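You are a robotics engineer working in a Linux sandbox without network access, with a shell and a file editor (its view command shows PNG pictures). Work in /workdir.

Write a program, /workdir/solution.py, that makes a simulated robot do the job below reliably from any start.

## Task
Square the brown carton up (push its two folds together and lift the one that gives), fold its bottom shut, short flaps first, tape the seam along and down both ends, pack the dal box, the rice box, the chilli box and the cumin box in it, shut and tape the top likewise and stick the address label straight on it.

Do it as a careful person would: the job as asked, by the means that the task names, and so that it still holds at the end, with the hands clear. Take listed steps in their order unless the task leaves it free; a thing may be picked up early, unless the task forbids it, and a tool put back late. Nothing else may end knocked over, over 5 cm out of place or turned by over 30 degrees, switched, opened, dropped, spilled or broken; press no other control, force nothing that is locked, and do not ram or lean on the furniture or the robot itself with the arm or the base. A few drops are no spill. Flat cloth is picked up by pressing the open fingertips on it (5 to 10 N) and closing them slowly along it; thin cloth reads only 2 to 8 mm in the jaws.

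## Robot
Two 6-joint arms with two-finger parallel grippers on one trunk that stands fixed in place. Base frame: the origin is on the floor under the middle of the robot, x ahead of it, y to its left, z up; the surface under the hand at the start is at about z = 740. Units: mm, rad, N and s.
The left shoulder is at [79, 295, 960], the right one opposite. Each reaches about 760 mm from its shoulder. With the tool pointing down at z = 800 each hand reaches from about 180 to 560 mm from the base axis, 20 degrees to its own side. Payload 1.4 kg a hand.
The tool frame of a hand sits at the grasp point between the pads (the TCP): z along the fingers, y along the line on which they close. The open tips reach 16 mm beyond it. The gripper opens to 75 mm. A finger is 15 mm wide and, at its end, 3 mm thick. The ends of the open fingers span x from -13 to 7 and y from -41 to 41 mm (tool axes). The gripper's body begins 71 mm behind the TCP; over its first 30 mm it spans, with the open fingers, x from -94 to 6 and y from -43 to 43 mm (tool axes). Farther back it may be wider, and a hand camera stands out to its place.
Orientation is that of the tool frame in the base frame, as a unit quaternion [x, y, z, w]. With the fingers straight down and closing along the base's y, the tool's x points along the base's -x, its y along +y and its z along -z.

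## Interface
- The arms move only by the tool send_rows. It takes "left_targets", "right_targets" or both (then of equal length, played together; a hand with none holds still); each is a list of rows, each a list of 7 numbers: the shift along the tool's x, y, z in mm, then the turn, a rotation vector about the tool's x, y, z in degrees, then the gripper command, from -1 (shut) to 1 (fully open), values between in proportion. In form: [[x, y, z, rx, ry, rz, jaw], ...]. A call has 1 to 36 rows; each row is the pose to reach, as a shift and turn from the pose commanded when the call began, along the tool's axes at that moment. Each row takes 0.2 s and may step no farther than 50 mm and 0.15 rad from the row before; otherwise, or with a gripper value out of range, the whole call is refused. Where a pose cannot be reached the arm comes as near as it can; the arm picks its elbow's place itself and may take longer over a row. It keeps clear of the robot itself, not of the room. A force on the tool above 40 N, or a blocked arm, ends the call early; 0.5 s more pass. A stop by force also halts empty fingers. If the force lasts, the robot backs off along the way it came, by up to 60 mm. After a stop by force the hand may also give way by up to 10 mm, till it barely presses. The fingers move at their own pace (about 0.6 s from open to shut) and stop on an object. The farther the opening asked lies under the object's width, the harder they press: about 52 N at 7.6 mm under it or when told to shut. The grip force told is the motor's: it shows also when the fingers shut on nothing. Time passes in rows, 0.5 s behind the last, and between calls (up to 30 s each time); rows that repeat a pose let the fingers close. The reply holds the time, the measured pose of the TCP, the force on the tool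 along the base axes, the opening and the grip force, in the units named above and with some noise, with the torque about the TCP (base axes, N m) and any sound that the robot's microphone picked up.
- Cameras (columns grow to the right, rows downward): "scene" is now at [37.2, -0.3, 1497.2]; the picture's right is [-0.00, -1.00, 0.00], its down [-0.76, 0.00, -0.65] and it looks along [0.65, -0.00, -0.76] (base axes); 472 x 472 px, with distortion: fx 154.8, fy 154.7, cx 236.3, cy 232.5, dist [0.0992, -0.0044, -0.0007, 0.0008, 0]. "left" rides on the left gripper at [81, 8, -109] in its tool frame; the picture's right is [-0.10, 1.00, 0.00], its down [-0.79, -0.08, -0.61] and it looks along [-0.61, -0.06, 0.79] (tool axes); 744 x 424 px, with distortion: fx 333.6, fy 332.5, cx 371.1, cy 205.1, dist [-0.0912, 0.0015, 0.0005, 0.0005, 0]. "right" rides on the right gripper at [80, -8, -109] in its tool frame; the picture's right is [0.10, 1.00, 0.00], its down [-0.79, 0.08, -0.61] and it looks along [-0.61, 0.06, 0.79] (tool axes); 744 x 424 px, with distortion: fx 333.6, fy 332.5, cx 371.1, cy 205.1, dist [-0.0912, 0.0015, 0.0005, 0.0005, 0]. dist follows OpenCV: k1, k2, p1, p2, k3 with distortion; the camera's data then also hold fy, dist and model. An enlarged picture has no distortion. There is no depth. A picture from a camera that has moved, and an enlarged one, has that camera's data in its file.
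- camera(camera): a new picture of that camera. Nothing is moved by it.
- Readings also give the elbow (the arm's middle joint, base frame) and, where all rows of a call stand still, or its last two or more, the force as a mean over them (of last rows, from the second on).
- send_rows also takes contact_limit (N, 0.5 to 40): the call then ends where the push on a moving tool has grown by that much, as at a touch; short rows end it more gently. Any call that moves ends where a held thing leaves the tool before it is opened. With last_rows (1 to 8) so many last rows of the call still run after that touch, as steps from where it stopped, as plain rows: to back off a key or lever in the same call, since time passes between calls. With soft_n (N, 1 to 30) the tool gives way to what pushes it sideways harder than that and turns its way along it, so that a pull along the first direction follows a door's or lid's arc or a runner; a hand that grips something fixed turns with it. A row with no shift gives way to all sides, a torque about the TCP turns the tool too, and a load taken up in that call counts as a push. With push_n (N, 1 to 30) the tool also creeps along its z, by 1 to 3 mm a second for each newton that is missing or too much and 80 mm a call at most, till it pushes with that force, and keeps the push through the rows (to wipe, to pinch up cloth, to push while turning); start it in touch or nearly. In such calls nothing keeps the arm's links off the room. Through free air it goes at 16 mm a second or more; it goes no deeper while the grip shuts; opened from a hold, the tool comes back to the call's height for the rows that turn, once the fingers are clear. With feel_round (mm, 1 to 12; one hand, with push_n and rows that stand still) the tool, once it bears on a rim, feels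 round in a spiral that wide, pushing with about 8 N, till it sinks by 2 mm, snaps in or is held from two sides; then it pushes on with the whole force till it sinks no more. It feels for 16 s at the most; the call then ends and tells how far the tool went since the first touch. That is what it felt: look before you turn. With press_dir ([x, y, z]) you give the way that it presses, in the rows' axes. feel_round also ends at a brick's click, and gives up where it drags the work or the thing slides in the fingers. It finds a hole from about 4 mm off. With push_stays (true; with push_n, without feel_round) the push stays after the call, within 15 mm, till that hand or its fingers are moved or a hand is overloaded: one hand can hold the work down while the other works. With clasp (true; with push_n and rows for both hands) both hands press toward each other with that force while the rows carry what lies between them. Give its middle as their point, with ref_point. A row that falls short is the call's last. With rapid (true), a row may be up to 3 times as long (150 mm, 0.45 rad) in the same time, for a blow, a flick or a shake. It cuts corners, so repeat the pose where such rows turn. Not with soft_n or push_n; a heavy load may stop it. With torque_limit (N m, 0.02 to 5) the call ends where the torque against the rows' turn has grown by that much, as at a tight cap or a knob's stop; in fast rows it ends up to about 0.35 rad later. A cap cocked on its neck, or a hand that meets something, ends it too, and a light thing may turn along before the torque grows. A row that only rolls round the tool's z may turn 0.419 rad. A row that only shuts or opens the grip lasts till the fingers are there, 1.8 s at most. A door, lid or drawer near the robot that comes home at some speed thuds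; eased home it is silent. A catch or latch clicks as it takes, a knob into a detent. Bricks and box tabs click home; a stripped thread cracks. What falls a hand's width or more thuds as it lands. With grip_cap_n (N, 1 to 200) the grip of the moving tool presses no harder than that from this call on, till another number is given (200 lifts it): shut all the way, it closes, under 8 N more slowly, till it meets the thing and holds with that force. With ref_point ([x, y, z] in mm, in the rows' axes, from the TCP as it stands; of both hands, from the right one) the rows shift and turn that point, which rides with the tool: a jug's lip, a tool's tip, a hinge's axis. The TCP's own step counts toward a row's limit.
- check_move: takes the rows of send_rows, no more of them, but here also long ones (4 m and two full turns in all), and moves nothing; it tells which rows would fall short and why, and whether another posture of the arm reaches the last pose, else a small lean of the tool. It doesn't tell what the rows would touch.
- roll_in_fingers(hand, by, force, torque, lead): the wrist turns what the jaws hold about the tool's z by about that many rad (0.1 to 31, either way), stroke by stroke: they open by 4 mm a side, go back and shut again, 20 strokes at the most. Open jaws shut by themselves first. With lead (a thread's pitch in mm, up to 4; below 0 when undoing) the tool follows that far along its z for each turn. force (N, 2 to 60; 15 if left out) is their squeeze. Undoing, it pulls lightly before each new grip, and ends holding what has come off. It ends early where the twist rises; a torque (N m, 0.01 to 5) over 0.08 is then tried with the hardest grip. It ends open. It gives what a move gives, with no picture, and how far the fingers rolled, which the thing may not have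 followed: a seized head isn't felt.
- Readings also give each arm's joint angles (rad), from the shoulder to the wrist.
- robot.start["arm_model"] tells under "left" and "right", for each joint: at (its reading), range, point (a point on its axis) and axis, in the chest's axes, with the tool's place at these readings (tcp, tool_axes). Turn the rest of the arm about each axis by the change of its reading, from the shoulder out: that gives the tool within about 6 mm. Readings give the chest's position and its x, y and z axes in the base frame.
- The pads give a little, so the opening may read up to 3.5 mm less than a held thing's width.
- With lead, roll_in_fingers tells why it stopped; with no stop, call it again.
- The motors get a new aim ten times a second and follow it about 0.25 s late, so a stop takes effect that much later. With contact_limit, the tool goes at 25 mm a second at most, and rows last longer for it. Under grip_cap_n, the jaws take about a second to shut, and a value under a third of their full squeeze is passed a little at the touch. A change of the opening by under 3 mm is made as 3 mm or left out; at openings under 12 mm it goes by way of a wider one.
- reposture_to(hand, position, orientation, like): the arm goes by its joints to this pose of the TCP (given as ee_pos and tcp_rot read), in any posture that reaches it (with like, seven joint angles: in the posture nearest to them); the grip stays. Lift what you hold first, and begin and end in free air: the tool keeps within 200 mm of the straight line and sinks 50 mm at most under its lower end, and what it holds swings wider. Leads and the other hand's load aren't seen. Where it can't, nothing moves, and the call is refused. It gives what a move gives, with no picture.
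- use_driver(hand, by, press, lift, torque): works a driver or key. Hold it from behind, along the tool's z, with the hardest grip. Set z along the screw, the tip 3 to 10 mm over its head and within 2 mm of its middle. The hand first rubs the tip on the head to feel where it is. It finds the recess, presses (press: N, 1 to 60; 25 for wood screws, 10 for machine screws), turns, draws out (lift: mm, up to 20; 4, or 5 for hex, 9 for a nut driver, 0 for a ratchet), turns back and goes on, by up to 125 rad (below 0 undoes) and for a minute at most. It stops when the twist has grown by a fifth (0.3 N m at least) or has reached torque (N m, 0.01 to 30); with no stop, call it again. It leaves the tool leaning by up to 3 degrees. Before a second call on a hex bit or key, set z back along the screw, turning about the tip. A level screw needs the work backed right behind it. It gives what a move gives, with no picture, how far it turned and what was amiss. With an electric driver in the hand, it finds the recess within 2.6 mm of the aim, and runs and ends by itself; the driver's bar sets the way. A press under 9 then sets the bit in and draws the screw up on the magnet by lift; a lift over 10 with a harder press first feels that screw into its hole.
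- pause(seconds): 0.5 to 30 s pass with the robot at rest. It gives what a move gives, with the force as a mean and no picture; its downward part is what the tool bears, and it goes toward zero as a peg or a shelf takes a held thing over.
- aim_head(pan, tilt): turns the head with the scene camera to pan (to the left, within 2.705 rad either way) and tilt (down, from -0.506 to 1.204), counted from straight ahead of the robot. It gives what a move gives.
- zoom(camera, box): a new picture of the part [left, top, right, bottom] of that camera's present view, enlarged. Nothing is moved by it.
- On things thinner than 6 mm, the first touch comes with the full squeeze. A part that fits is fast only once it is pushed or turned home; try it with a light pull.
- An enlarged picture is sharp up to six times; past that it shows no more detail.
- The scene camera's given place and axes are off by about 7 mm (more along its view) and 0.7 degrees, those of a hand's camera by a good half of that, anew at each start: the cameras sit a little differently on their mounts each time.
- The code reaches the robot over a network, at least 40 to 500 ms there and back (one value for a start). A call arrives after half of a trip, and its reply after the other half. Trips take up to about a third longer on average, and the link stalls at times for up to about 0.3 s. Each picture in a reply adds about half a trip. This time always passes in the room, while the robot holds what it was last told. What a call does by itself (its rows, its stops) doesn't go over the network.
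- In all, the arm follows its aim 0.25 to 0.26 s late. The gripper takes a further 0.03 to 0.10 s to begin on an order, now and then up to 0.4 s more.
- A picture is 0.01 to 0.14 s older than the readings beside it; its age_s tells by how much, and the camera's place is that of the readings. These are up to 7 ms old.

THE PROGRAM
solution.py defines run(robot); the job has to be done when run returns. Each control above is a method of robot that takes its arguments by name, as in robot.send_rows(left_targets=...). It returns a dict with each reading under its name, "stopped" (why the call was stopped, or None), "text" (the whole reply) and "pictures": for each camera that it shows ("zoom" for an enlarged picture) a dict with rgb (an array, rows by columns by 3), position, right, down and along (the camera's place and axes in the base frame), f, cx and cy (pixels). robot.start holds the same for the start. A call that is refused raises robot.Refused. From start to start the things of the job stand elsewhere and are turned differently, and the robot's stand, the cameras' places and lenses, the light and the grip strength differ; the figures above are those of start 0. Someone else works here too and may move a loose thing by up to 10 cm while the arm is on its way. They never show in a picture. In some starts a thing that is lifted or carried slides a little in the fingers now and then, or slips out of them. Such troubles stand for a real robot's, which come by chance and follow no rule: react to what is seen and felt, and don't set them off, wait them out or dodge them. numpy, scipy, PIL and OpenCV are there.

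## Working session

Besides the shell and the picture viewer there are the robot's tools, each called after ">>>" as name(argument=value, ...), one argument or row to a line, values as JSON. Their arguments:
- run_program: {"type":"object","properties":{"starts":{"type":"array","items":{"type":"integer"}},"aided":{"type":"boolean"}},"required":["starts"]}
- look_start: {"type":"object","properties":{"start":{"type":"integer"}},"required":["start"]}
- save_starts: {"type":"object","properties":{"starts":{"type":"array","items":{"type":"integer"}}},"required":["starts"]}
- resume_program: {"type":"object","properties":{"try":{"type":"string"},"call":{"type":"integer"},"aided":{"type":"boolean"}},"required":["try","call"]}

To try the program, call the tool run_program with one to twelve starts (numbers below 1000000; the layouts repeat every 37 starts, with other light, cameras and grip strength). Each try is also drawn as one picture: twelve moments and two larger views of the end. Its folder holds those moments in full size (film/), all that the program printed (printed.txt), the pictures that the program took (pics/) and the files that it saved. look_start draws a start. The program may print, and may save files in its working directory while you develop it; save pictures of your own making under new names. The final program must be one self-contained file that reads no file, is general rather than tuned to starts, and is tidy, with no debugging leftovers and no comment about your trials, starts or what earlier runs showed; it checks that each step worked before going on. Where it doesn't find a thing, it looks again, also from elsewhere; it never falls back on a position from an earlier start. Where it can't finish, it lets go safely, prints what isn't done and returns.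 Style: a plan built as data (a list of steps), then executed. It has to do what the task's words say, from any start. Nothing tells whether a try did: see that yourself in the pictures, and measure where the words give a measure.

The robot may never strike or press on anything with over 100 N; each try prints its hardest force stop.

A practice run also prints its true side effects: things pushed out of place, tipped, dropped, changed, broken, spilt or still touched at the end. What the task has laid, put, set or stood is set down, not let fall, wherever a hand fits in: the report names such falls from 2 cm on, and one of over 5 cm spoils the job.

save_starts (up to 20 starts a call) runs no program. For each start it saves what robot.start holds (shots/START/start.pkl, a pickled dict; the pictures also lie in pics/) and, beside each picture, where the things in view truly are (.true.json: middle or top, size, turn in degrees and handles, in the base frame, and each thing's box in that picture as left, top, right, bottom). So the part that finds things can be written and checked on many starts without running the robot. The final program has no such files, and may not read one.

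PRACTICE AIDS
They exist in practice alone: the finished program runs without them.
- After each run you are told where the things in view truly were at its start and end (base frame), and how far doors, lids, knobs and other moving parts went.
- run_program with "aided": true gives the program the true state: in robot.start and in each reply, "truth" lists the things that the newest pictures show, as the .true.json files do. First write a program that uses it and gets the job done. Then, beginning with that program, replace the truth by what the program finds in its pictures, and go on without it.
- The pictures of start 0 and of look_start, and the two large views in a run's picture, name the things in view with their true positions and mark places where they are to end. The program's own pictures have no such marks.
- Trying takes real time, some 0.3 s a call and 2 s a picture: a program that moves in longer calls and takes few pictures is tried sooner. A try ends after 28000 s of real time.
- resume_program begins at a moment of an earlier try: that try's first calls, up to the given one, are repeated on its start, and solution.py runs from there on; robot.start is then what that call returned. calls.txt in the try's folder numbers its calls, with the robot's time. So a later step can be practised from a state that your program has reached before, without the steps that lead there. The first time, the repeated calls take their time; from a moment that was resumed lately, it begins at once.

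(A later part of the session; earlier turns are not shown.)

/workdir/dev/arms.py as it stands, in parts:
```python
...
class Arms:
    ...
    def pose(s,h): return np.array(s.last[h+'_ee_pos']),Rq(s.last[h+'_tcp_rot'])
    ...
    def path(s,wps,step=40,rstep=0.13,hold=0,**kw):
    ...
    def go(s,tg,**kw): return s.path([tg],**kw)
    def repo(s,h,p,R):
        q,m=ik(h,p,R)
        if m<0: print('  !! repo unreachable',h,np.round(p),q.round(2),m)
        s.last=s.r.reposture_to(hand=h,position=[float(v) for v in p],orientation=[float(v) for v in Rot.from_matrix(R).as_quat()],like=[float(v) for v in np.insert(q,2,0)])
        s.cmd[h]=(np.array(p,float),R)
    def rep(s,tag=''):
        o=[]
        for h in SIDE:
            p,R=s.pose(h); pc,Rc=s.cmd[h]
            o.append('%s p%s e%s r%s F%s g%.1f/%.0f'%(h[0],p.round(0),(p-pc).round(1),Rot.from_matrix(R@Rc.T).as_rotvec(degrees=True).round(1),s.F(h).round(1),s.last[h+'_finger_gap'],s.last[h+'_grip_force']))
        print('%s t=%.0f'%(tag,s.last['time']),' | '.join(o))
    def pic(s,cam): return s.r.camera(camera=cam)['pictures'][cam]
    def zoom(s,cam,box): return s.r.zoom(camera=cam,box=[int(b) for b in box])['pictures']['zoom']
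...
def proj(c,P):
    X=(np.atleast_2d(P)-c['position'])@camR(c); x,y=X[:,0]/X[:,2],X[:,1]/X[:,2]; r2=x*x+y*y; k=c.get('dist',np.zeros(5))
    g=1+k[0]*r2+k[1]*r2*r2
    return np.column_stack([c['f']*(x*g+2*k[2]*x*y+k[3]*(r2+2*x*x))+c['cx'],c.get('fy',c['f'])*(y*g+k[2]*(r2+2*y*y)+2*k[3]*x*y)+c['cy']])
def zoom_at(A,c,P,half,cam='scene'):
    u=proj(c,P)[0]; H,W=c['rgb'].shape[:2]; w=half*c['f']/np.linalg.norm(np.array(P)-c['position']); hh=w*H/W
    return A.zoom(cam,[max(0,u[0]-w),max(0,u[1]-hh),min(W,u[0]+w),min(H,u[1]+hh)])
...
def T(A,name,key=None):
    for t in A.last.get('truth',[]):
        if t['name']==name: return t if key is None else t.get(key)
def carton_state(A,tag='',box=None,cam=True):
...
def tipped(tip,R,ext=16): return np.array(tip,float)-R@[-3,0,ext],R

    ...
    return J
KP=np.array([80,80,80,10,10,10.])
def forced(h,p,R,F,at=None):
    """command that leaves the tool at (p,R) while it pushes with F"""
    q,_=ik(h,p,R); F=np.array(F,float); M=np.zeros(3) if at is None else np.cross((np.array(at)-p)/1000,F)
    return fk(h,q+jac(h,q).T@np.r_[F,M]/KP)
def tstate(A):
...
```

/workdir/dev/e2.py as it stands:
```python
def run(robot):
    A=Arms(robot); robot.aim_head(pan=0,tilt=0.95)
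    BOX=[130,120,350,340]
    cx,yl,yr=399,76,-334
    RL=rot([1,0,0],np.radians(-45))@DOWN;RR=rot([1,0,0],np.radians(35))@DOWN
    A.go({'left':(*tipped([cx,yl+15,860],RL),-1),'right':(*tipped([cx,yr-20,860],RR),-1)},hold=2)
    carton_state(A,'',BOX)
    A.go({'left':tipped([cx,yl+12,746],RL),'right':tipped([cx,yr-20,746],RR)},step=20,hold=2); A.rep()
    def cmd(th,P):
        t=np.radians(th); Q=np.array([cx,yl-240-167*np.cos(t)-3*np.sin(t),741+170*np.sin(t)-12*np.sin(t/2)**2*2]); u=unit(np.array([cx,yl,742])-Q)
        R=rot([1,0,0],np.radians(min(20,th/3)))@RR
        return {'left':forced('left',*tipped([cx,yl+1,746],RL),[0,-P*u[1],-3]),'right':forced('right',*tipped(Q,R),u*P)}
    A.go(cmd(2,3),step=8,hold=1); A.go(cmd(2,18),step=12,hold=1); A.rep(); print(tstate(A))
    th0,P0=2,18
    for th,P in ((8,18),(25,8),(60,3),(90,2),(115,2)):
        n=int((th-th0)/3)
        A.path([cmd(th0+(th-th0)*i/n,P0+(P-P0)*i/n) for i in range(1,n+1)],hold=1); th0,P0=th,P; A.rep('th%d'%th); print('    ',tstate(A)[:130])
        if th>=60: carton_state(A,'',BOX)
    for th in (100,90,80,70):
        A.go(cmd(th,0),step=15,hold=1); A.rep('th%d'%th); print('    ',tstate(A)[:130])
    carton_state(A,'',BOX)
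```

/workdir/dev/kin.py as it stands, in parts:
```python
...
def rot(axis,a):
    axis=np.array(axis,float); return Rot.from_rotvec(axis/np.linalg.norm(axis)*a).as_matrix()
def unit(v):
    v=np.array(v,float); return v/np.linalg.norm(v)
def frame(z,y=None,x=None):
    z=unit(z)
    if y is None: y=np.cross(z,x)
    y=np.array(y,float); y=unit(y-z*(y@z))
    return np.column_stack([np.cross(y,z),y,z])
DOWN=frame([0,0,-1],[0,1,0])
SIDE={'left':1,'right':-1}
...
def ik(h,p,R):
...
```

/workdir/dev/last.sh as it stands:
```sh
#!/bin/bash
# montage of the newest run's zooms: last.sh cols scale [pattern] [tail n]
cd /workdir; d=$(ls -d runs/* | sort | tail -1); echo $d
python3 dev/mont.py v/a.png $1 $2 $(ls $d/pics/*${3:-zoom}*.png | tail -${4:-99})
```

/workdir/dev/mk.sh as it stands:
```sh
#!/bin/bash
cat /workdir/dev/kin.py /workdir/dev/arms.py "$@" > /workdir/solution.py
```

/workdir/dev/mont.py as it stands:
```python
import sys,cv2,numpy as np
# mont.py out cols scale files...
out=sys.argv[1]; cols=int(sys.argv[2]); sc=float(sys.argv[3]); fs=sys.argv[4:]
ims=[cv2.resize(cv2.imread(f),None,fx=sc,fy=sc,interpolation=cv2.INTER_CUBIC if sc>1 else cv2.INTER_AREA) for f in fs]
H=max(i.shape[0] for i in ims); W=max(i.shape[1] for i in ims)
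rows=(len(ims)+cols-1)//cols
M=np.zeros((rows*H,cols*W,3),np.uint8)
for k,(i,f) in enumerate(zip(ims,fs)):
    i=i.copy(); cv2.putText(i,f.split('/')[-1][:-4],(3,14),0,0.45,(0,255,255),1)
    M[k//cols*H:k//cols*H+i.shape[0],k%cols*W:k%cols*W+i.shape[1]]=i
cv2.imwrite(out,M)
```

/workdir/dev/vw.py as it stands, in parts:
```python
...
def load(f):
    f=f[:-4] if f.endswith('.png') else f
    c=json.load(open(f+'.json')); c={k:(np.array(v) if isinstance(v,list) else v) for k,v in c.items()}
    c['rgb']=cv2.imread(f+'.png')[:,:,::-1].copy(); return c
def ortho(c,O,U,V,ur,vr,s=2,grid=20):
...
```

>>> run_program(
  starts=[19],
  aided=true,
)

```text
start 19: the program ran to its end; ended at 28 s after 19 calls; force stops 0; side effects: kit carton left is still touched; picture: runs/009_start19/film.png
truly, at the start (base frame, mm): brown carton middle [399.0, -44.0, 742.0], turned -89.0 degrees; dal box middle [542.0, 183.0, 773.0], turned 64.0 degrees; brown carton inside top [354.0, -44.0, 828.0], turned -89.0 degrees; rice box middle [439.0, 307.0, 773.0], turned -74.0 degrees; chilli box middle [420.0, 195.0, 770.0], turned 172.0 degrees; cumin box middle [598.0, 400.0, 770.0], turned 137.0 degrees; address label middle [761.0, -380.0, 815.0], turned -112.0 degrees; brown carton front bottom flap middle [305.0, -45.0, 742.0], turned to 0.0 degrees (shut 90.0, open 0.0); brown carton left bottom flap middle [309.0, -9.0, 749.0], turned to 0.0 degrees (shut 90.0, open 0.0); brown carton back bottom flap middle [307.0, -214.0, 752.0], turned to 0.0 degrees (shut 90.0, open 0.0); brown carton left wall middle [399.0, -9.0, 749.0], turned to 2.0 degrees (shut 90.0, open 0.0); brown carton back wall middle [400.0, -214.0, 752.0], turned to 178.0 degrees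 (shut 90.0, open 0.0); brown carton left top flap middle [489.0, -8.0, 749.0], turned to 0.0 degrees (shut 90.0, open 0.0); brown carton front top flap middle [493.0, -43.0, 742.0], turned to 0.0 degrees (shut 90.0, open 0.0); brown carton back top flap middle [494.0, -213.0, 752.0], turned to 0.0 degrees (shut 90.0, open 0.0)
truly, at the end (base frame, mm): brown carton middle [388.0, 26.0, 742.0], turned -94.0 degrees; dal box middle [542.0, 184.0, 773.0], turned 64.0 degrees; brown carton inside top [344.0, 30.0, 828.0], turned -94.0 degrees; rice box middle [439.0, 307.0, 773.0], turned -74.0 degrees; chilli box middle [421.0, 196.0, 762.0], turned 175.0 degrees; cumin box middle [598.0, 400.0, 770.0], turned 137.0 degrees; address label middle [761.0, -380.0, 815.0], turned -112.0 degrees; brown carton left wall middle [391.0, 61.0, 749.0], turned to 2.0 degrees (shut 90.0, open 0.0); brown carton left top flap middle [481.0, 55.0, 749.0], turned to 0.1 degrees (shut 90.0, open 0.0); brown carton left bottom flap middle [301.0, 68.0, 749.0], turned to 0.1 degrees (shut 90.0, open 0.0); brown carton front top flap middle [482.0, 19.0, 742.0], turned to 0.0 degrees (shut 90.0, open 0.0); brown carton front bottom flap middle [295.0, 33.0, 742.0], turned to 0.0 degrees (shut 90.0, open 0.0); brown carton right wall middle [373.0, -178.0, 745.0], turned to 2.0 degrees (shut 90.0, open 0.0); brown carton right top flap middle [463.0, -185.0, 745.0], turned to 0.0 degrees (shut 90.0, open 0.0); brown carton back wall middle [376.0, -143.0, 752.0], turned to 178.0 degrees (shut 90.0, open 0.0); brown carton back top flap middle [469.0, -150.0, 751.0], turned to 0.2 degrees (shut 90.0, open 0.0)
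truly, parts that move: brown carton front bottom flap turns from 90 (shut) to 0 (open) degrees: 0 at the start, 0 to 0 on the way, 0 at the end; brown carton left bottom flap turns from 90 (shut) to 0 (open) degrees: 0 at the start, 0 to 0.1 on the way, 0.1 at the end; brown carton back bottom flap turns from 90 (shut) to 0 (open) degrees: 0 at the start, 0 to 0.2 on the way, 0.2 at the end; brown carton left wall turns from 90 (shut) to 0 (open) degrees: 2 at the start, 2 to 2 on the way, 2 at the end; brown carton back wall turns from 90 (shut) to 0 (open) degrees: 178 at the start, 178 to 178 on the way, 178 at the end; brown carton left top flap turns from 90 (shut) to 0 (open) degrees: 0 at the start, 0 to 0.1 on the way, 0.1 at the end; brown carton front top flap turns from 90 (shut) to 0 (open) degrees: 0 at the start, 0 to 0 on the way, 0 at the end; brown carton back top flap turns from 90 (shut) to 0 (open) degrees: 0 at the start, 0 to 0.2 on the way, 0.2 at the end
=16 l p[395.  70. 770.] e[  2.1 -15.3  18.4] r[-5.1 -0.1 -1.1] F[ 0.2 -1.6  3.4] g0.0/42 | r p[ 394. -259.  889.] e[-0.7 -1.5 -1.8] r[-0.3  0.3 -0.1] F[ 1.  -0.3 -0.4] g0.0/42
     C:[388.0, 26.0, 742.0]/-94.0/0 bbf:0.2 btf:0.2 bw:178.0 fbf:0.0 ftf:0.0 lbf:0.1 ltf:0.1 lw:2.0
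     C:[388.0, 26.0, 742.0]/-94.0/0 i:[344.0, 29.0, 828.0]/-94.0/None lw:2.0 ltf:0.1 lbf:0.1 ftf:0.0 fbf:0.0 bw:178.0 btf:0.2 bbf:0.2
th90 t=19 l p[395.  72. 770.] e[  2.1 -16.7  20.1] r[-5.4 -0.5 -1.4] F[-1.1 -2.2  3.9] g0.0/42 | r p[ 395. -178.  905.] e[ 0.1 -0.8 -1.1] r[ 0.1  0.2 -0.2] F[ 3.3 -1.8 -0.7] g0.0/42
     C:[388.0, 26.0, 742.0]/-94.0/0 bbf:0.2 btf:0.2 bw:178.0 fbf:0.0 ftf:0.0 lbf:0.1 ltf:0.1 lw:2.0
     C:[388.0, 26.0, 742.0]/-94.0/0 i:[344.0, 30.0, 828.0]/-94.0/None lw:2.0 ltf:0.1 lbf:0.1 ftf:0.0 fbf:0.0 bw:178.0 btf:0.2 bbf:0.2
th115 t=22 l p[395.  72. 770.] e[  2.2 -16.8  20.3] r[-5.3 -0.4 -1.3] F[-0.9 -2.9  4.4] g0.0/42 | r p[ 395. -108.  887.] e[ 0.7 -0.7  2.4] r[ 0.4 -0.1  0. ] F[-0.4  0.4  0.3] g0.0/42
     C:[388.0, 26.0, 742.0]/-94.0/0 bbf:0.2 btf:0.2 bw:178.0 fbf:0.0 ftf:0.0 lbf:0.1 ltf:0.1 lw:2.0
     C:[388.0, 26.0, 742.0]/-94.0/0 i:[344.0, 30.0, 828.0]/-94.0/None lw:2.0 ltf:0.1 lbf:0.1 ftf:0.0 fbf:0.0 bw:178.0 btf:0.2 bbf:0.2
th100 t=24 l p[396.  75. 770.] e[  2.7 -18.8  22.6] r[-5.9 -0.3 -1.3] F[-0.3 -2.2  4.4] g0.0/41 | r p[ 395. -151.  902.] e[-1.1 -0.1 -1.7] r[-0.2  0.2 -0.3] F[0.2 0.7 0. ] g0.0/42
     C:[388.0, 26.0, 742.0]/-94.0/0 bbf:0.2 btf:0.2 bw:178.0 fbf:0.0 ftf:0.0 lbf:0.1 ltf:0.1 lw:2.0
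th90 t=25 l p[396.  75. 770.] e[  2.7 -18.7  22.6] r[-5.9 -0.3 -1.3] F[-0.5 -2.6  5.1] g0.0/42 | r p[ 395. -180.  909.] e[-1.   0.1  0.5] r[-0.3 -0.3 -0.2] F[-1.3  0.7 -0.7] g0.0/41
     C:[388.0, 26.0, 742.0]/-94.0/0 bbf:0.2 btf:0.2 bw:178.0 fbf:0.0 ftf:0.0 lbf:0.1 ltf:0.1 lw:2.0
th80 t=26 l p[396.  75. 770.] e[  2.7 -18.6  22.6] r[-5.9 -0.3 -1.3] F[-0.8 -1.4  4.6] g0.0/42 | r p[ 396. -209.  909.] e[-0.4  0.5  1.1] r[ 0.  -0.3 -0.2] F[-1.1  0.6 -0.3] g0.0/41
     C:[388.0, 26.0, 742.0]/-94.0/0 bbf:0.2 btf:0.2 bw:178.0 fbf:0.0 ftf:0.0 lbf:0.1 ltf:0.1 lw:2.0
th70 t=28 l p[396.  75. 770.] e[  2.7 -18.6  22.6] r[-5.9 -0.3 -1.3] F[-0.9 -2.1  5.1] g0.0/42 | r p[ 396. -236.  904.] e[0.4 0.8 2.1] r[ 0.2 -0.4 -0.3] F[ 1.5  0.  -0.2] g0.0/42
     C:[388.0, 26.0, 742.0]/-94.0/0 bbf:0.2 btf:0.2 bw:178.0 fbf:0.0 ftf:0.0 lbf:0.1 ltf:0.1 lw:2.0
     C:[388.0, 26.0, 742.0]/-94.0/0 i:[344.0, 30.0, 828.0]/-94.0/None lw:2.0 ltf:0.1 lbf:0.1 ftf:0.0 fbf:0.0 bw:178.0 btf:0.2 bbf:0.2
```

```bash
cd /workdir; dev/last.sh 4 0.8 zoom 4; d=$(ls -d runs/* | tail -1); head -c 1500 $d/printed.txt
```

```text
runs/009_start19
     C:[399.0, -44.0, 742.0]/-89.0/0 i:[354.0, -44.0, 828.0]/-89.0/None lw:2.0 lbf:0.0 ltf:0.0 bw:178.0 fbf:0.0 ftf:0.0 bbf:0.0 btf:0.0
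 t=6 l p[402.  89. 783.] e[  5.5 -10.2  26.1] r[-3.1 -1.  -0.3] F[-3.4  0.  10.6] g0.0/41 | r p[ 395. -364.  760.] e[-0.8 -1.1  1.2] r[-0.2 -0.1 -0. ] F[-0.7  1.   0.8] g0.0/42
 t=10 l p[388.  45. 780.] e[0.7 1.3 0.8] r[ 0.1 -0.3 -0. ] F[ 1.2  0.  -1.3] g0.0/42 | r p[ 381. -277.  788.] e[ 1.6 -3.6 -1.5] r[-0.5 -0.5  0.2] F[ 0.6 -0.6 -0.7] g0.0/42
C:[388.0, 24.0, 742.0]/-94.0/0 bbf:0.2 btf:0.2 bw:178.0 fbf:0.0 ftf:0.0 lbf:0.1 ltf:0.1 lw:2.0
th8 t=11 l p[388.  46. 780.] e[0.8 1.5 0.6] r[ 0.1 -0.3  0. ] F[-1.  -0.3  0.9] g0.0/42 | r p[ 378. -275.  802.] e[-2.4 -0.3 -2.6] r[-0.2  0.2 -0.1] F[ 0.   1.  -0.8] g0.0/41
     C:[388.0, 24.0, 742.0]/-94.0/0 bbf:0.2 btf:0.2 bw:178.0 fbf:0.0 ftf:0.0 lbf:0.1 ltf:0.1 lw:2.0
th25 t=13 l p[393.  62. 771.] e[ 0.7 -8.6 10.7] r[-3.  -0.2 -1.1] F[ 0.3 -0.6  1.3] g0.0/42 | r p[ 390. -301.  829.] e[-1.4  0.9 -2.1] r[0.3 0.5 0. ] F[ 0.4  0.9 -0.3] g0.0/42
     C:[388.0, 26.0, 742.0]/-94.0/0 bbf:0.2 btf:0.2 bw:178.0 fbf:0.0 ftf:0.0 lbf:0.1 ltf:0.1 lw:2.0
th60 t=16 l p[395.  70. 770.] e[  2.1 -15.3  18.4] r[-5.1 -0.1 -1.1] F[ 0.2 -1.6  3.4] g0.0/42 | r p[ 394. -259.  889.] e[-0.7 -1.5 -1.8] r[-0.3  0.3 -0.1] F[ 1.  -0.3 -0.4] g0.0/42
     C:[388.0, 26.0, 742.0]/-94.0/0 bbf:0.2 btf:0.2 bw:178.0 fbf:0.0 ftf:0.0 lbf:0.1 ltf:0.1 lw:2.0
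     C:[388.0, 26.0, 742.0]/-94.0/0 i:[344.0, 29.0, 828.0]/-94.0/None lw:2.0 ltf:0.1 lb
```

View /workdir/v/a.png

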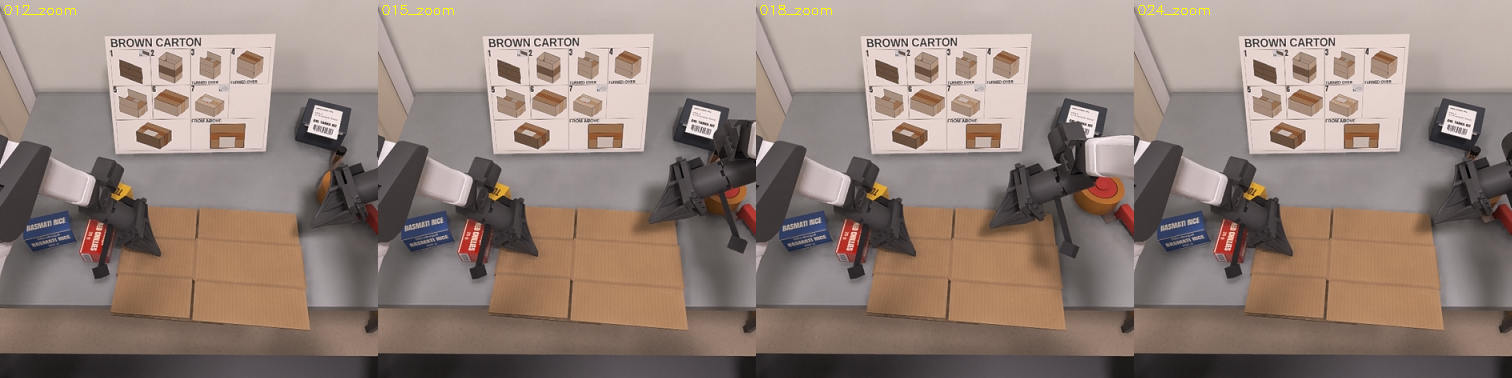

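```bash
cd /workdir; sed -i 's/cx,yl,yr=399,76,-334/cx,yl,yr=382,235,-175/; s/np.radians(-45)/np.radians(-40)/; s/BOX=\[130,120,350,340\]/BOX=[110,120,340,350]/' dev/e2.py; sed -i 's/KP=np.array(\[80,80,80,10,10,10.\])/KP=np.array([80,80,80,10,10,10.])/' dev/arms.py; dev/mk.sh dev/e2.py
```

```text
(no output)
```

>>> run_program(
  starts=[11],
  aided=true,
)

```text
start 11: the program ran to its end; ended at 30 s after 19 calls; force stops 0; side effects: kit carton left is still touched; kit chilli is still touched; picture: runs/010_start11/film.png
truly, at the start (base frame, mm): brown carton middle [382.0, 115.0, 742.0], turned -90.0 degrees; dal box middle [279.0, 425.0, 773.0], turned -20.0 degrees; brown carton inside top [337.0, 115.0, 828.0], turned -90.0 degrees; rice box middle [567.0, 187.0, 773.0], turned -68.0 degrees; chilli box middle [505.0, 316.0, 770.0], turned -74.0 degrees; cumin box middle [583.0, 342.0, 770.0], turned 98.0 degrees; address label middle [587.0, -245.0, 815.0], turned -90.0 degrees; brown carton back bottom flap middle [288.0, -55.0, 752.0], turned to 0.0 degrees (shut 90.0, open 0.0); brown carton front bottom flap middle [288.0, 115.0, 742.0], turned to 0.0 degrees (shut 90.0, open 0.0); brown carton back wall middle [382.0, -55.0, 752.0], turned to 178.0 degrees (shut 90.0, open 0.0); brown carton left bottom flap middle [292.0, 150.0, 749.0], turned to 0.0 degrees (shut 90.0, open 0.0); brown carton left wall middle [382.0, 150.0, 749.0], turned to 2.0 degrees (shut 90.0, open 0.0); brown carton back top flap middle [476.0, -55.0, 752.0], turned to 0.0 degrees (shut 90.0, open 0.0); brown carton front top flap middle [476.0, 115.0, 742.0], turned to 0.0 degrees (shut 90.0, open 0.0); brown carton left top flap middle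 [472.0, 150.0, 749.0], turned to 0.0 degrees (shut 90.0, open 0.0); red tape gun middle [391.0, -361.0, 769.0], turned 10.0 degrees
truly, at the end (base frame, mm): brown carton middle [383.0, 128.0, 742.0], turned -90.0 degrees; dal box middle [279.0, 425.0, 773.0], turned -20.0 degrees; brown carton inside top [338.0, 128.0, 828.0], turned -90.0 degrees; rice box middle [567.0, 187.0, 773.0], turned -68.0 degrees; chilli box middle [515.0, 284.0, 766.0], turned -72.0 degrees; cumin box middle [583.0, 342.0, 770.0], turned 98.0 degrees; address label middle [587.0, -245.0, 815.0], turned -90.0 degrees; brown carton left wall middle [383.0, 163.0, 749.0], turned to 2.0 degrees (shut 90.0, open 0.0); brown carton left bottom flap middle [293.0, 164.0, 749.0], turned to 0.0 degrees (shut 90.0, open 0.0); brown carton left top flap middle [473.0, 163.0, 748.0], turned to 0.3 degrees (shut 90.0, open 0.0); brown carton front bottom flap middle [289.0, 128.0, 742.0], turned to 0.0 degrees (shut 90.0, open 0.0); brown carton front top flap middle [476.0, 128.0, 742.0], turned to 0.0 degrees (shut 90.0, open 0.0); brown carton back wall middle [382.0, -42.0, 752.0], turned to 178.0 degrees (shut 90.0, open 0.0); brown carton right wall middle [382.0, -77.0, 745.0], turned to 2.0 degrees (shut 90.0, open 0.0); brown carton right bottom flap middle [292.0, -77.0, 745.0], turned to -0.0 degrees (shut 90.0, open 0.0); brown carton back bottom flap middle [288.0, -41.0, 752.0], turned to 0.0 degrees (shut 90.0, open 0.0)
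truly, parts that move: brown carton back bottom flap turns from 90 (shut) to 0 (open) degrees: 0 at the start, 0 to 0 on the way, 0 at the end; brown carton front bottom flap turns from 90 (shut) to 0 (open) degrees: 0 at the start, 0 to 0 on the way, 0 at the end; brown carton back wall turns from 90 (shut) to 0 (open) degrees: 178 at the start, 178 to 178 on the way, 178 at the end; brown carton left bottom flap turns from 90 (shut) to 0 (open) degrees: 0 at the start, 0 to 0 on the way, 0 at the end; brown carton left wall turns from 90 (shut) to 0 (open) degrees: 2 at the start, 2 to 2 on the way, 2 at the end; brown carton back top flap turns from 90 (shut) to 0 (open) degrees: 0 at the start, 0 to 0 on the way, 0 at the end; brown carton front top flap turns from 90 (shut) to 0 (open) degrees: 0 at the start, 0 to 0 on the way, 0 at the end; brown carton left top flap turns from 90 (shut) to 0 (open) degrees: 0 at the start, 0 to 0.3 on the way, 0.3 at the end
3 lw:2.0
th60 t=17 l p[375. 236. 759.] e[-1.4 -5.4  5.3] r[-1.9  0.6  0.3] F[ 0.9 -1.2  1.1] g0.0/41 | r p[ 377. -100.  889.] e[-0.4 -0.5 -2. ] r[-0.2  0.2  0.2] F[ 0.  -0.3  0.7] g0.0/45
     C:[382.0, 127.0, 742.0]/-90.0/0 bbf:0.0 btf:0.0 bw:178.0 fbf:0.0 ftf:-0.0 lbf:0.0 ltf:0.3 lw:2.0
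     C:[382.0, 127.0, 742.0]/-90.0/0 i:[338.0, 127.0, 828.0]/-90.0/None lw:2.0 lbf:0.0 ltf:0.3 fbf:0.0 ftf:-0.0 bw:178.0 bbf:0.0 btf:0.0
th90 t=20 l p[375. 237. 759.] e[-2.5 -7.9  6.5] r[-2.4  0.9  0.5] F[-1.2 -1.5  1.9] g0.0/40 | r p[376. -21. 907.] e[-1.3 -1.5  0.9] r[0.2 0.1 0.1] F[-0.3 -0.8  0.8] g0.0/44
     C:[382.0, 127.0, 742.0]/-90.0/0 bbf:0.0 btf:0.0 bw:178.0 fbf:0.0 ftf:-0.0 lbf:0.0 ltf:0.3 lw:2.0
     C:[382.0, 127.0, 742.0]/-90.0/0 i:[338.0, 128.0, 828.0]/-90.0/None lw:2.0 lbf:0.0 ltf:0.3 fbf:0.0 ftf:-0.0 bw:178.0 bbf:0.0 btf:0.0
th115 t=23 l p[375. 237. 759.] e[-2.5 -8.2  6.8] r[-2.4  1.   0.5] F[-1.1 -2.2  1.7] g0.0/41 | r p[377.  50. 883.] e[-0.7 -1.1 -0.3] r[-0.1  0.1 -0.2] F[-0.7 -0.9  0.8] g0.0/45
     C:[382.0, 127.0, 742.0]/-90.0/0 bbf:0.0 btf:0.0 bw:178.0 fbf:0.0 ftf:-0.0 lbf:0.0 ltf:0.3 lw:2.0
     C:[382.0, 127.0, 742.0]/-90.0/0 i:[338.0, 128.0, 828.0]/-90.0/None lw:2.0 lbf:0.0 ltf:0.3 fbf:0.0 ftf:-0.0 bw:178.0 bbf:0.0 btf:0.0
th100 t=25 l p[376. 241. 759.] e[-2.7 -9.6  8.6] r[-2.8  1.2  0.3] F[-1.  -1.7  2. ] g0.0/41 | r p[378.   8. 900.] e[-0.6  0.2 -3. ] r[-0.4  0.4 -0.2] F[ 0.2  1.1 -0.7] g0.0/44
     C:[383.0, 128.0, 742.0]/-90.0/0 bbf:0.0 btf:0.0 bw:178.0 fbf:0.0 ftf:0.0 lbf:0.0 ltf:0.3 lw:2.0
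th90 t=27 l p[376. 241. 759.] e[-2.7 -9.4  8.5] r[-2.8  1.2  0.3] F[-1.1 -1.3  2.2] g0.0/41 | r p[381. -20. 906.] e[ 1.6  1.3 -1.9] r[-0.4  0.4 -0.2] F[-0.1  0.  -0.9] g0.0/44
     C:[383.0, 128.0, 742.0]/-90.0/0 bbf:0.0 btf:0.0 bw:178.0 fbf:0.0 ftf:0.0 lbf:0.0 ltf:0.3 lw:2.0
th80 t=28 l p[376. 241. 759.] e[-2.6 -9.4  8.5] r[-2.8  1.2  0.3] F[-0.7 -0.7  2. ] g0.0/41 | r p[380. -50. 907.] e[ 1.1  0.1 -1.1] r[-0.5  0.3 -0.1] F[ 1.2  0.7 -1.3] g0.0/45
     C:[383.0, 128.0, 742.0]/-90.0/0 bbf:0.0 btf:0.0 bw:178.0 fbf:0.0 ftf:0.0 lbf:0.0 ltf:0.3 lw:2.0
th70 t=29 l p[376. 241. 759.] e[-2.6 -9.3  8.5] r[-2.7  1.2  0.3] F[-0.8 -1.6  2.2] g0.0/41 | r p[379. -78. 901.] e[ 0.4  0.1 -1.3] r[-0.5  0.3 -0.1] F[ 0.4 -0.2 -0.1] g0.0/44
     C:[383.0, 128.0, 742.0]/-90.0/0 bbf:0.0 btf:0.0 bw:178.0 fbf:0.0 ftf:0.0 lbf:0.0 ltf:0.3 lw:2.0
     C:[383.0, 128.0, 742.0]/-90.0/0 i:[338.0, 128.0, 828.0]/-90.0/None lw:2.0 lbf:0.0 ltf:0.3 fbf:0.0 ftf:0.0 bw:178.0 bbf:0.0 btf:0.0
```

```bash
cd /workdir; dev/last.sh 4 0.8 zoom 4; d=$(ls -d runs/* | tail -1); head -c 1500 $d/printed.txt
```

```text
runs/010_start11
     C:[382.0, 115.0, 742.0]/-90.0/0 i:[337.0, 115.0, 828.0]/-90.0/None lw:2.0 ltf:0.0 lbf:0.0 bw:178.0 bbf:0.0 btf:0.0 ftf:0.0 fbf:0.0
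 t=7 l p[390. 259. 772.] e[10.9  1.7 13.6] r[-0.  -2.6 -0. ] F[-1.7 -0.2  8.1] g0.0/41 | r p[ 380. -205.  760.] e[ 0.6 -1.2  0.8] r[-0.4 -0.1 -0.1] F[-0.6 -0.8  1.3] g0.0/44
 t=11 l p[365. 198. 779.] e[0.4 1.5 0.2] r[ 0.6 -0.2 -0.2] F[-0.2  0.  -0.7] g0.0/41 | r p[ 369. -129.  787.] e[-1.6 -0.9 -2.2] r[-0.3  0.3 -0.1] F[ 0.8 -0.2 -0.9] g0.0/44
C:[382.0, 127.0, 742.0]/-90.0/0 bbf:0.0 btf:0.0 bw:178.0 fbf:0.0 ftf:0.0 lbf:0.0 ltf:0.3 lw:2.0
th8 t=12 l p[364. 197. 779.] e[0.1 1.2 0.3] r[ 0.3 -0.1 -0.1] F[ 0.1 -0.2 -0.1] g0.0/41 | r p[ 368. -129.  801.] e[-2.1  0.5 -3.4] r[-0.4  0.5 -0.2] F[ 0.5  0.5 -0.8] g0.0/45
     C:[382.0, 127.0, 742.0]/-90.0/0 bbf:0.0 btf:0.0 bw:178.0 fbf:0.0 ftf:0.0 lbf:0.0 ltf:0.3 lw:2.0
th25 t=14 l p[372. 225. 762.] e[-0.7 -0.7 -0.1] r[-0.1  0.3  0. ] F[ 0.2  0.4 -0.1] g0.0/41 | r p[ 374. -148.  831.] e[-1.4  0.6 -0.7] r[ 0.1 -0.   0.1] F[ 1.1 -0.4 -0.3] g0.0/44
     C:[382.0, 127.0, 742.0]/-90.0/0 bbf:0.0 btf:0.0 bw:178.0 fbf:0.0 ftf:0.0 lbf:0.0 ltf:0.3 lw:2.0
th60 t=17 l p[375. 236. 759.] e[-1.4 -5.4  5.3] r[-1.9  0.6  0.3] F[ 0.9 -1.2  1.1] g0.0/41 | r p[ 377. -100.  889.] e[-0.4 -0.5 -2. ] r[-0.2  0.2  0.2] F[ 0.  -0.3  0.7] g0.0/45
     C:[382.0, 127.0, 742.0]/-90.0/0 bbf:0.0 btf:0.0 bw:178.0 fbf:0.0 ftf:-0.0 lbf:0.0 ltf:0.3 lw:2.0
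     C:[382.0, 127.0, 742.0]/-90.0/0 i:[338.0, 127.0, 828.0]/-90.0/None lw:2.0 lbf:0.
```

View /workdir/v/a.png

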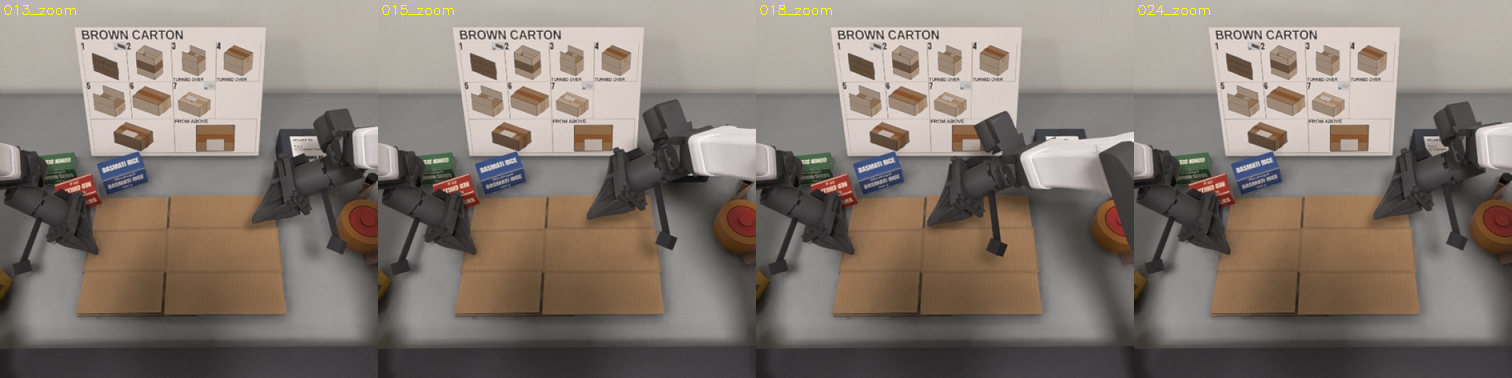

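```bash
cd /workdir; cat >> dev/arms.py <<'E'
import builtins
def print(*a,**k):
    with open('dbg.txt','a') as f: builtins.print(*a,file=f)
E
cat > dev/e3.py <<'E'
def run(robot):
    A=Arms(robot); robot.aim_head(pan=0,tilt=0.9)
    A.go({'left':([250,400,980],DOWN)})
    c=A.pic('scene')
    p=np.array([430,60,1080.]); v=unit(p-[0,80,0]-c['position']); z=np.cross([1,0,0],v)*-1
    z=unit(np.array([0.35,1,0])-v*(v@[0.35,1,0]))
    out=[]
    for y,jaw in ((v,1),(np.cross(v,z),1),(np.cross(v,z),-1)):
        for sg in (1,-1):
            R=frame(z,y*sg)
            q,m=ik('right',p,R); print(q.round(2),m)
            if m>0.03:
                A.repo('right',p,R); A.go({'right':(p,R,jaw)},hold=4); A.rep()
                zoom_at(A,c,p-R[:,2]*100,150); out.append((list(A.pose('right')[0]),A.pose('right')[1].tolist())); break
    json.dump(out,open('poses.json','w'))
E
dev/mk.sh dev/e3.py
```

```text
(no output)
```

>>> run_program(
  starts=[11],
)

```text
start 11: the program ran to its end; ended at 14 s after 12 calls; force stops 0; side effects: none; picture: runs/011_start11/film.png
truly, at the start (base frame, mm): brown carton middle [382.0, 115.0, 742.0], turned -90.0 degrees; dal box middle [279.0, 425.0, 773.0], turned -20.0 degrees; brown carton inside top [337.0, 115.0, 828.0], turned -90.0 degrees; rice box middle [567.0, 187.0, 773.0], turned -68.0 degrees; chilli box middle [505.0, 316.0, 770.0], turned -74.0 degrees; cumin box middle [583.0, 342.0, 770.0], turned 98.0 degrees; address label middle [587.0, -245.0, 815.0], turned -90.0 degrees; brown carton back bottom flap middle [288.0, -55.0, 752.0], turned to 0.0 degrees (shut 90.0, open 0.0); brown carton front bottom flap middle [288.0, 115.0, 742.0], turned to 0.0 degrees (shut 90.0, open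 0.0); brown carton back wall middle [382.0, -55.0, 752.0], turned to 178.0 degrees (shut 90.0, open 0.0); brown carton left bottom flap middle [292.0, 150.0, 749.0], turned to 0.0 degrees (shut 90.0, open 0.0); brown carton left wall middle [382.0, 150.0, 749.0], turned to 2.0 degrees (shut 90.0, open 0.0); brown carton back top flap middle [476.0, -55.0, 752.0], turned to 0.0 degrees (shut 90.0, open 0.0); brown carton front top flap middle [476.0, 115.0, 742.0], turned to 0.0 degrees (shut 90.0, open 0.0); brown carton left top flap middle [472.0, 150.0, 749.0], turned to 0.0 degrees (shut 90.0, open 0.0); red tape gun middle [391.0, -361.0, 769.0], turned 10.0 degrees
truly, at the end (base frame, mm): brown carton middle [382.0, 115.0, 742.0], turned -90.0 degrees; dal box middle [279.0, 425.0, 773.0], turned -20.0 degrees; brown carton inside top [337.0, 115.0, 828.0], turned -90.0 degrees; rice box middle [567.0, 187.0, 773.0], turned -68.0 degrees; chilli box middle [505.0, 316.0, 770.0], turned -74.0 degrees; cumin box middle [583.0, 342.0, 770.0], turned 98.0 degrees; address label middle [587.0, -245.0, 815.0], turned -90.0 degrees; brown carton left bottom flap middle [292.0, 150.0, 749.0], turned to 0.0 degrees (shut 90.0, open 0.0); brown carton front top flap middle [476.0, 115.0, 742.0], turned to 0.0 degrees (shut 90.0, open 0.0); brown carton left top flap middle [472.0, 150.0, 749.0], turned to 0.0 degrees (shut 90.0, open 0.0); brown carton left wall middle [382.0, 150.0, 749.0], turned to 2.0 degrees (shut 90.0, open 0.0); brown carton back top flap middle [476.0, -55.0, 752.0], turned to 0.0 degrees (shut 90.0, open 0.0); brown carton back wall middle [382.0, -55.0, 752.0], turned to 178.0 degrees (shut 90.0, open 0.0); brown carton front bottom flap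 middle [288.0, 115.0, 742.0], turned to 0.0 degrees (shut 90.0, open 0.0); brown carton back bottom flap middle [288.0, -55.0, 752.0], turned to 0.0 degrees (shut 90.0, open 0.0); leaflet middle [741.0, 70.0, 873.0], turned -90.0 degrees
truly, parts that move: brown carton back bottom flap turns from 90 (shut) to 0 (open) degrees: 0 at the start, 0 to 0 on the way, 0 at the end; brown carton front bottom flap turns from 90 (shut) to 0 (open) degrees: 0 at the start, 0 to 0 on the way, 0 at the end; brown carton back wall turns from 90 (shut) to 0 (open) degrees: 178 at the start, 178 to 178 on the way, 178 at the end; brown carton left bottom flap turns from 90 (shut) to 0 (open) degrees: 0 at the start, 0 to 0 on the way, 0 at the end; brown carton left wall turns from 90 (shut) to 0 (open) degrees: 2 at the start, 2 to 2 on the way, 2 at the end; brown carton back top flap turns from 90 (shut) to 0 (open) degrees: 0 at the start, 0 to 0 on the way, 0 at the end; brown carton front top flap turns from 90 (shut) to 0 (open) degrees: 0 at the start, 0 to 0 on the way, 0 at the end; brown carton left top flap turns from 90 (shut) to 0 (open) degrees: 0 at the start, 0 to 0 on the way, 0 at the end
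```

```bash
cd /workdir; d=$(ls -d runs/* | tail -1); cat $d/dbg.txt; cat > /tmp/a.py <<'E'
exec(open('/workdir/dev/vw.py').read())
import glob
d=sorted(glob.glob('runs/*'))[-1]; P=json.load(open(d+'/poses.json')); fs=sorted(glob.glob(d+'/pics/*zoom.png')); ims=[]
for k,((p,R),f) in enumerate(zip(P,fs)):
    p=np.array(p);R=np.array(R);c=load(f); v=unit(p-c['position'])
    ax=0 if abs(v@R[:,1])>0.7 else 1
    ims.append(ortho(c,p+(R[:,0]*-20 if ax else 0),R[:,2],R[:,ax],(-270,50),(-130,130),2.2))
cv2.imwrite('v/a.png',np.hstack(ims))
E
python3 /tmp/a.py
```

```text
[ 0.6   0.43  2.22 -1.28  0.81 -2.19] -0.12668532613911632
[ 0.47  0.41  1.95 -1.02  0.69  0.99] 0.5138838328200237
 t=7 l p[251. 400. 982.] e[ 1.3 -0.1  2.4] r[ 0.1 -0.1  0. ] F[ 0.3 -0.7  0.8] g75.0/0 | r p[ 431.   61. 1078.] e[ 1.4  0.6 -1.7] r[-0.1  0.3 -0.1] F[ 0.9  0.3 -1.2] g75.0/0
[ 0.49  0.57  2.   -1.23  0.71  2.56] -0.49927400032987457
[ 0.58  0.25  2.16 -1.05  0.79 -0.61] 0.4904622961464906
 t=10 l p[251. 400. 982.] e[ 1.2 -0.1  2.4] r[0.1 0.  0. ] F[ 0.4 -0.1 -0.4] g75.0/0 | r p[ 431.   60. 1078.] e[ 0.6 -0.4 -1.9] r[-0.1  0.3  0.1] F[ 0.3 -0.6  0.7] g75.0/0
[ 0.49  0.57  2.   -1.23  0.71  2.56] -0.49927400032987457
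[ 0.58  0.25  2.16 -1.05  0.79 -0.61] 0.4904622961464906
 t=14 l p[251. 400. 982.] e[ 1.2 -0.2  2.3] r[0.1 0.  0. ] F[-0.3  0.2  0.2] g75.0/0 | r p[ 431.   60. 1078.] e[ 0.6 -0.1 -1.8] r[-0.3  0.3 -0.1] F[-0.3  0.2 -0.8] g0.0/42
```

View /workdir/v/a.png

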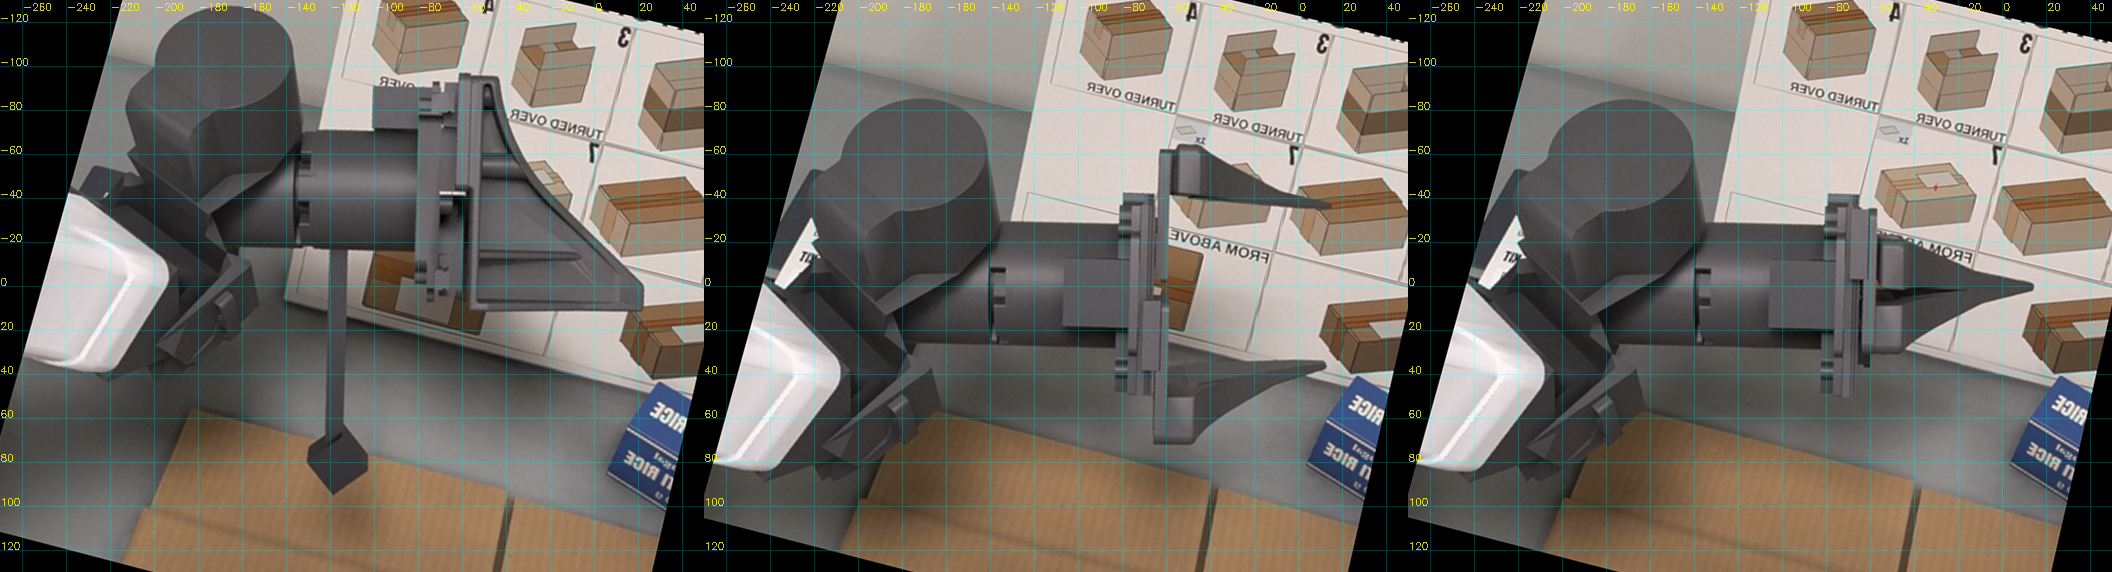

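```bash
cd /workdir; cat >> dev/arms.py <<'E'
def hand_pts(gap=0,h='right'):
    P=[]
    for z,x0,t in ((16,-6,3),(0,-22,5),(-20,-42,13),(-40,-65,25),(-50,-94,28),(-65,-94,28)):
        for x in np.linspace(x0,7,4):
            for s in (1,-1): P+=[[x,s*(gap/2+t),z],[x,s*gap/2,z]]
    P+=[[x,y,z] for x in np.linspace(-94,6,5) for y in (-43,-20,20,43) for z in (-70,-88)]
    P+=[[-44+30*np.cos(a),30*np.sin(a),z] for a in np.arange(0,6.28,0.785) for z in (-110,-140,-170,-195)]
    P+=[[x,8*SIDE[h]+y,z] for x in (65,95) for y in(-12,12) for z in (-105,-132)]+[[30,0,-120]]
    return np.array(P,float)
def box_dist(P,c,size,yaw):
    Q=np.abs((P-c)@rot([0,0,1],yaw))-np.array(size)/2
    return (np.linalg.norm(np.maximum(Q,0),axis=1)+np.minimum(Q.max(1),0)).min()
def truth_of(s):
    th={}
    for cc in ['scene','right','left']:
        for t in json.load(open('/workdir/shots/%d/pics/000_%s.true.json'%(s,cc)))['things']: th[t['name']]=t
    return th
E
cat > /tmp/a.py <<'E'
exec(open('/workdir/dev/vw.py').read()); print=builtins.print
for s in range(37):
    th=truth_of(s); t=th['brown carton inside']; Rz=rot([0,0,1],np.radians(t['yaw']+90)); C=np.array(t['top'])*[1,1,0]+Rz@[44.5,0,0]
    p,R=tipped(C+Rz@[0,132,742],Rz@rot([1,0,0],np.radians(-40))@DOWN); P=hand_pts(0,'left')@R.T+p
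    p2,R2=tipped(C+Rz@[0,-305,742],Rz@rot([1,0,0],np.radians(35))@DOWN)
    print(s,C.round(0)[:2],t['yaw'],[round(box_dist(P,b['centre'],b['size'],np.radians(b['yaw']))) for n,b in th.items() if n.endswith('box')],round(ik('left',p,R)[1],2),round(ik('right',p2,R2)[1],2))
E
python3 /tmp/a.py
```

```text
0 [464. -39.] -83.0 [-25, 43, 86, 90] 0.88 0.03
1 [510. -48.] -109.0 [149, -15, 104, 69] -0.55 0.93
2 [473.  75.] -106.0 [39, 120, -13, 54] -0.02 0.94
3 [451. -50.] -100.0 [65, 108, 15, -14] 0.52 0.77
4 [496. -58.] -101.0 [98, 107, 41, 3] 0.01 0.68
5 [462.  19.] -99.0 [92, 28, 21, -3] 0.49 0.92
6 [482. -35.] -90.0 [89, 13, 39, 88] 0.77 0.37
7 [455.   3.] -85.0 [16, 22, 119, -15] 0.85 0.39
8 [429. -83.] -110.0 [116, 105, 25, 112] 0.16 0.95
9 [531. -67.] -110.0 [168, 16, -18, 105] -0.83 0.88
10 [ 392. -161.] -90.0 [21, 85, -19, 57] 0.94 0.26
11 [382. 115.] -90.0 [46, 69, 0, 86] 0.85 0.93
12 [379. -32.] -85.0 [50, 140, 37, 180] 0.88 0.56
13 [ 325. -119.] -84.0 [6, 2, 91, 172] 0.79 0.42
14 [357.  38.] -65.0 [-21, 59, 234, 223] 0.39 0.05
15 [466. 105.] -97.0 [56, -12, 14, 66] 0.43 0.93
16 [445. 122.] -102.0 [21, -20, 55, 66] 0.35 0.95
17 [497. 127.] -117.0 [100, 141, 26, 13] -0.8 0.65
18 [408.  61.] -87.0 [-25, 133, 39, 102] 0.84 0.78
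19 [398. -43.] -89.0 [13, 54, -8, 209] 0.87 0.59
20 [423.  66.] -122.0 [135, 85, 232, -6] -0.22 0.2
21 [379. -53.] -73.0 [-2, 77, 135, 223] 0.68 0.09
22 [361.   1.] -60.0 [93, 86, 163, 214] 0.31 -0.32
23 [343. -65.] -84.0 [165, -22, 16, 205] 0.78 0.54
24 [461. 168.] -80.0 [43, 16, -21, 116] 0.81 0.17
25 [438. -41.] -81.0 [-19, 76, 38, 142] 0.9 0.13
26 [352. 102.] -82.0 [112, 39, -20, 154] 0.84 0.87
27 [363.  40.] -87.0 [16, 31, 28, 174] 0.84 0.85
28 [398. -33.] -69.0 [114, -13, 73, 272] 0.66 -0.22
29 [347. -82.] -78.0 [-14, 58, 198, 191] 0.69 0.33
30 [ 239. -204.] -132.0 [100, -24, 39, 113] 0.26 0.74
31 [449. -42.] -95.0 [16, 131, 18, -16] 0.82 0.65
32 [481. -12.] -87.0 [25, 96, -20, 60] 0.85 0.23
33 [386.  70.] -88.0 [-23, 36, -21, 116] 0.84 0.89
34 [ 246. -219.] -139.0 [25, 65, 127, 176] -0.26 0.6
35 [374.  56.] -90.0 [107, -10, 69, 24] 0.84 0.93
36 [460. -62.] -84.0 [125, -22, 76, 55] 0.89 0.04
```

```bash
cd /workdir; cat > dev/e2.py <<'E'
def run(robot):
    A=Arms(robot); robot.aim_head(pan=0,tilt=0.95)
    t=T(A,'brown carton inside'); Rz=rot([0,0,1],np.radians(t['yaw']+90)); C=np.array(t['top'])*[1,1,0]+Rz@[44.5,0,0]
    W=lambda y,z:C+Rz@[0,y,z]
    RL=Rz@rot([1,0,0],np.radians(-40))@DOWN;RR=Rz@rot([1,0,0],np.radians(35))@DOWN
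    A.go({'left':(*tipped(W(135,860),RL),-1),'right':(*tipped(W(-310,860),RR),-1)},hold=2)
    c=A.pic('scene'); u=proj(c,W(-60,800))[0]; BOX=[int(v) for v in (u[0]-95,u[1]-95,u[0]+95,u[1]+95)]
    A.go({'left':tipped(W(135,736),RL),'right':tipped(W(-310,736),RR)},step=15,hold=2); A.rep()
    dz={h:A.pose(h)[0][2]-A.cmd[h][0][2]-4 for h in SIDE}; print(dz)
    def cmd(th,P):
        t=np.radians(th); Q=W(-120-167*np.cos(t)-3*np.sin(t),738+dz['right']+170*np.sin(t)-24*np.sin(t/2)**2); u=unit(W(120,742)-Q)
        R=rot(Rz[:,0],np.radians(min(20,th/3)))@RR
        return {'left':forced('left',*tipped(W(121,740+dz['left']),RL),-P*u*[1,1,0]-[0,0,3]),'right':forced('right',*tipped(Q,R),u*P)}
    A.go(cmd(2,3),step=8,hold=1); A.go(cmd(2,18),step=12,hold=1); A.rep(); print(tstate(A))
    th0,P0=2,18
    for th,P in ((8,18),(25,8),(60,3),(90,2),(115,2)):
        n=int((th-th0)/3)
        A.path([cmd(th0+(th-th0)*i/n,P0+(P-P0)*i/n) for i in range(1,n+1)],hold=1); th0,P0=th,P; A.rep('th%d'%th); print('    ',tstate(A)[:130])
        if th>=60: carton_state(A,'',BOX)
    for th in (100,90,80,70):
        A.go(cmd(th,0),step=15,hold=1); print(th,'    ',tstate(A)[:130])
    carton_state(A,'',BOX)
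E
dev/mk.sh dev/e2.py
```

```text
(no output)
```

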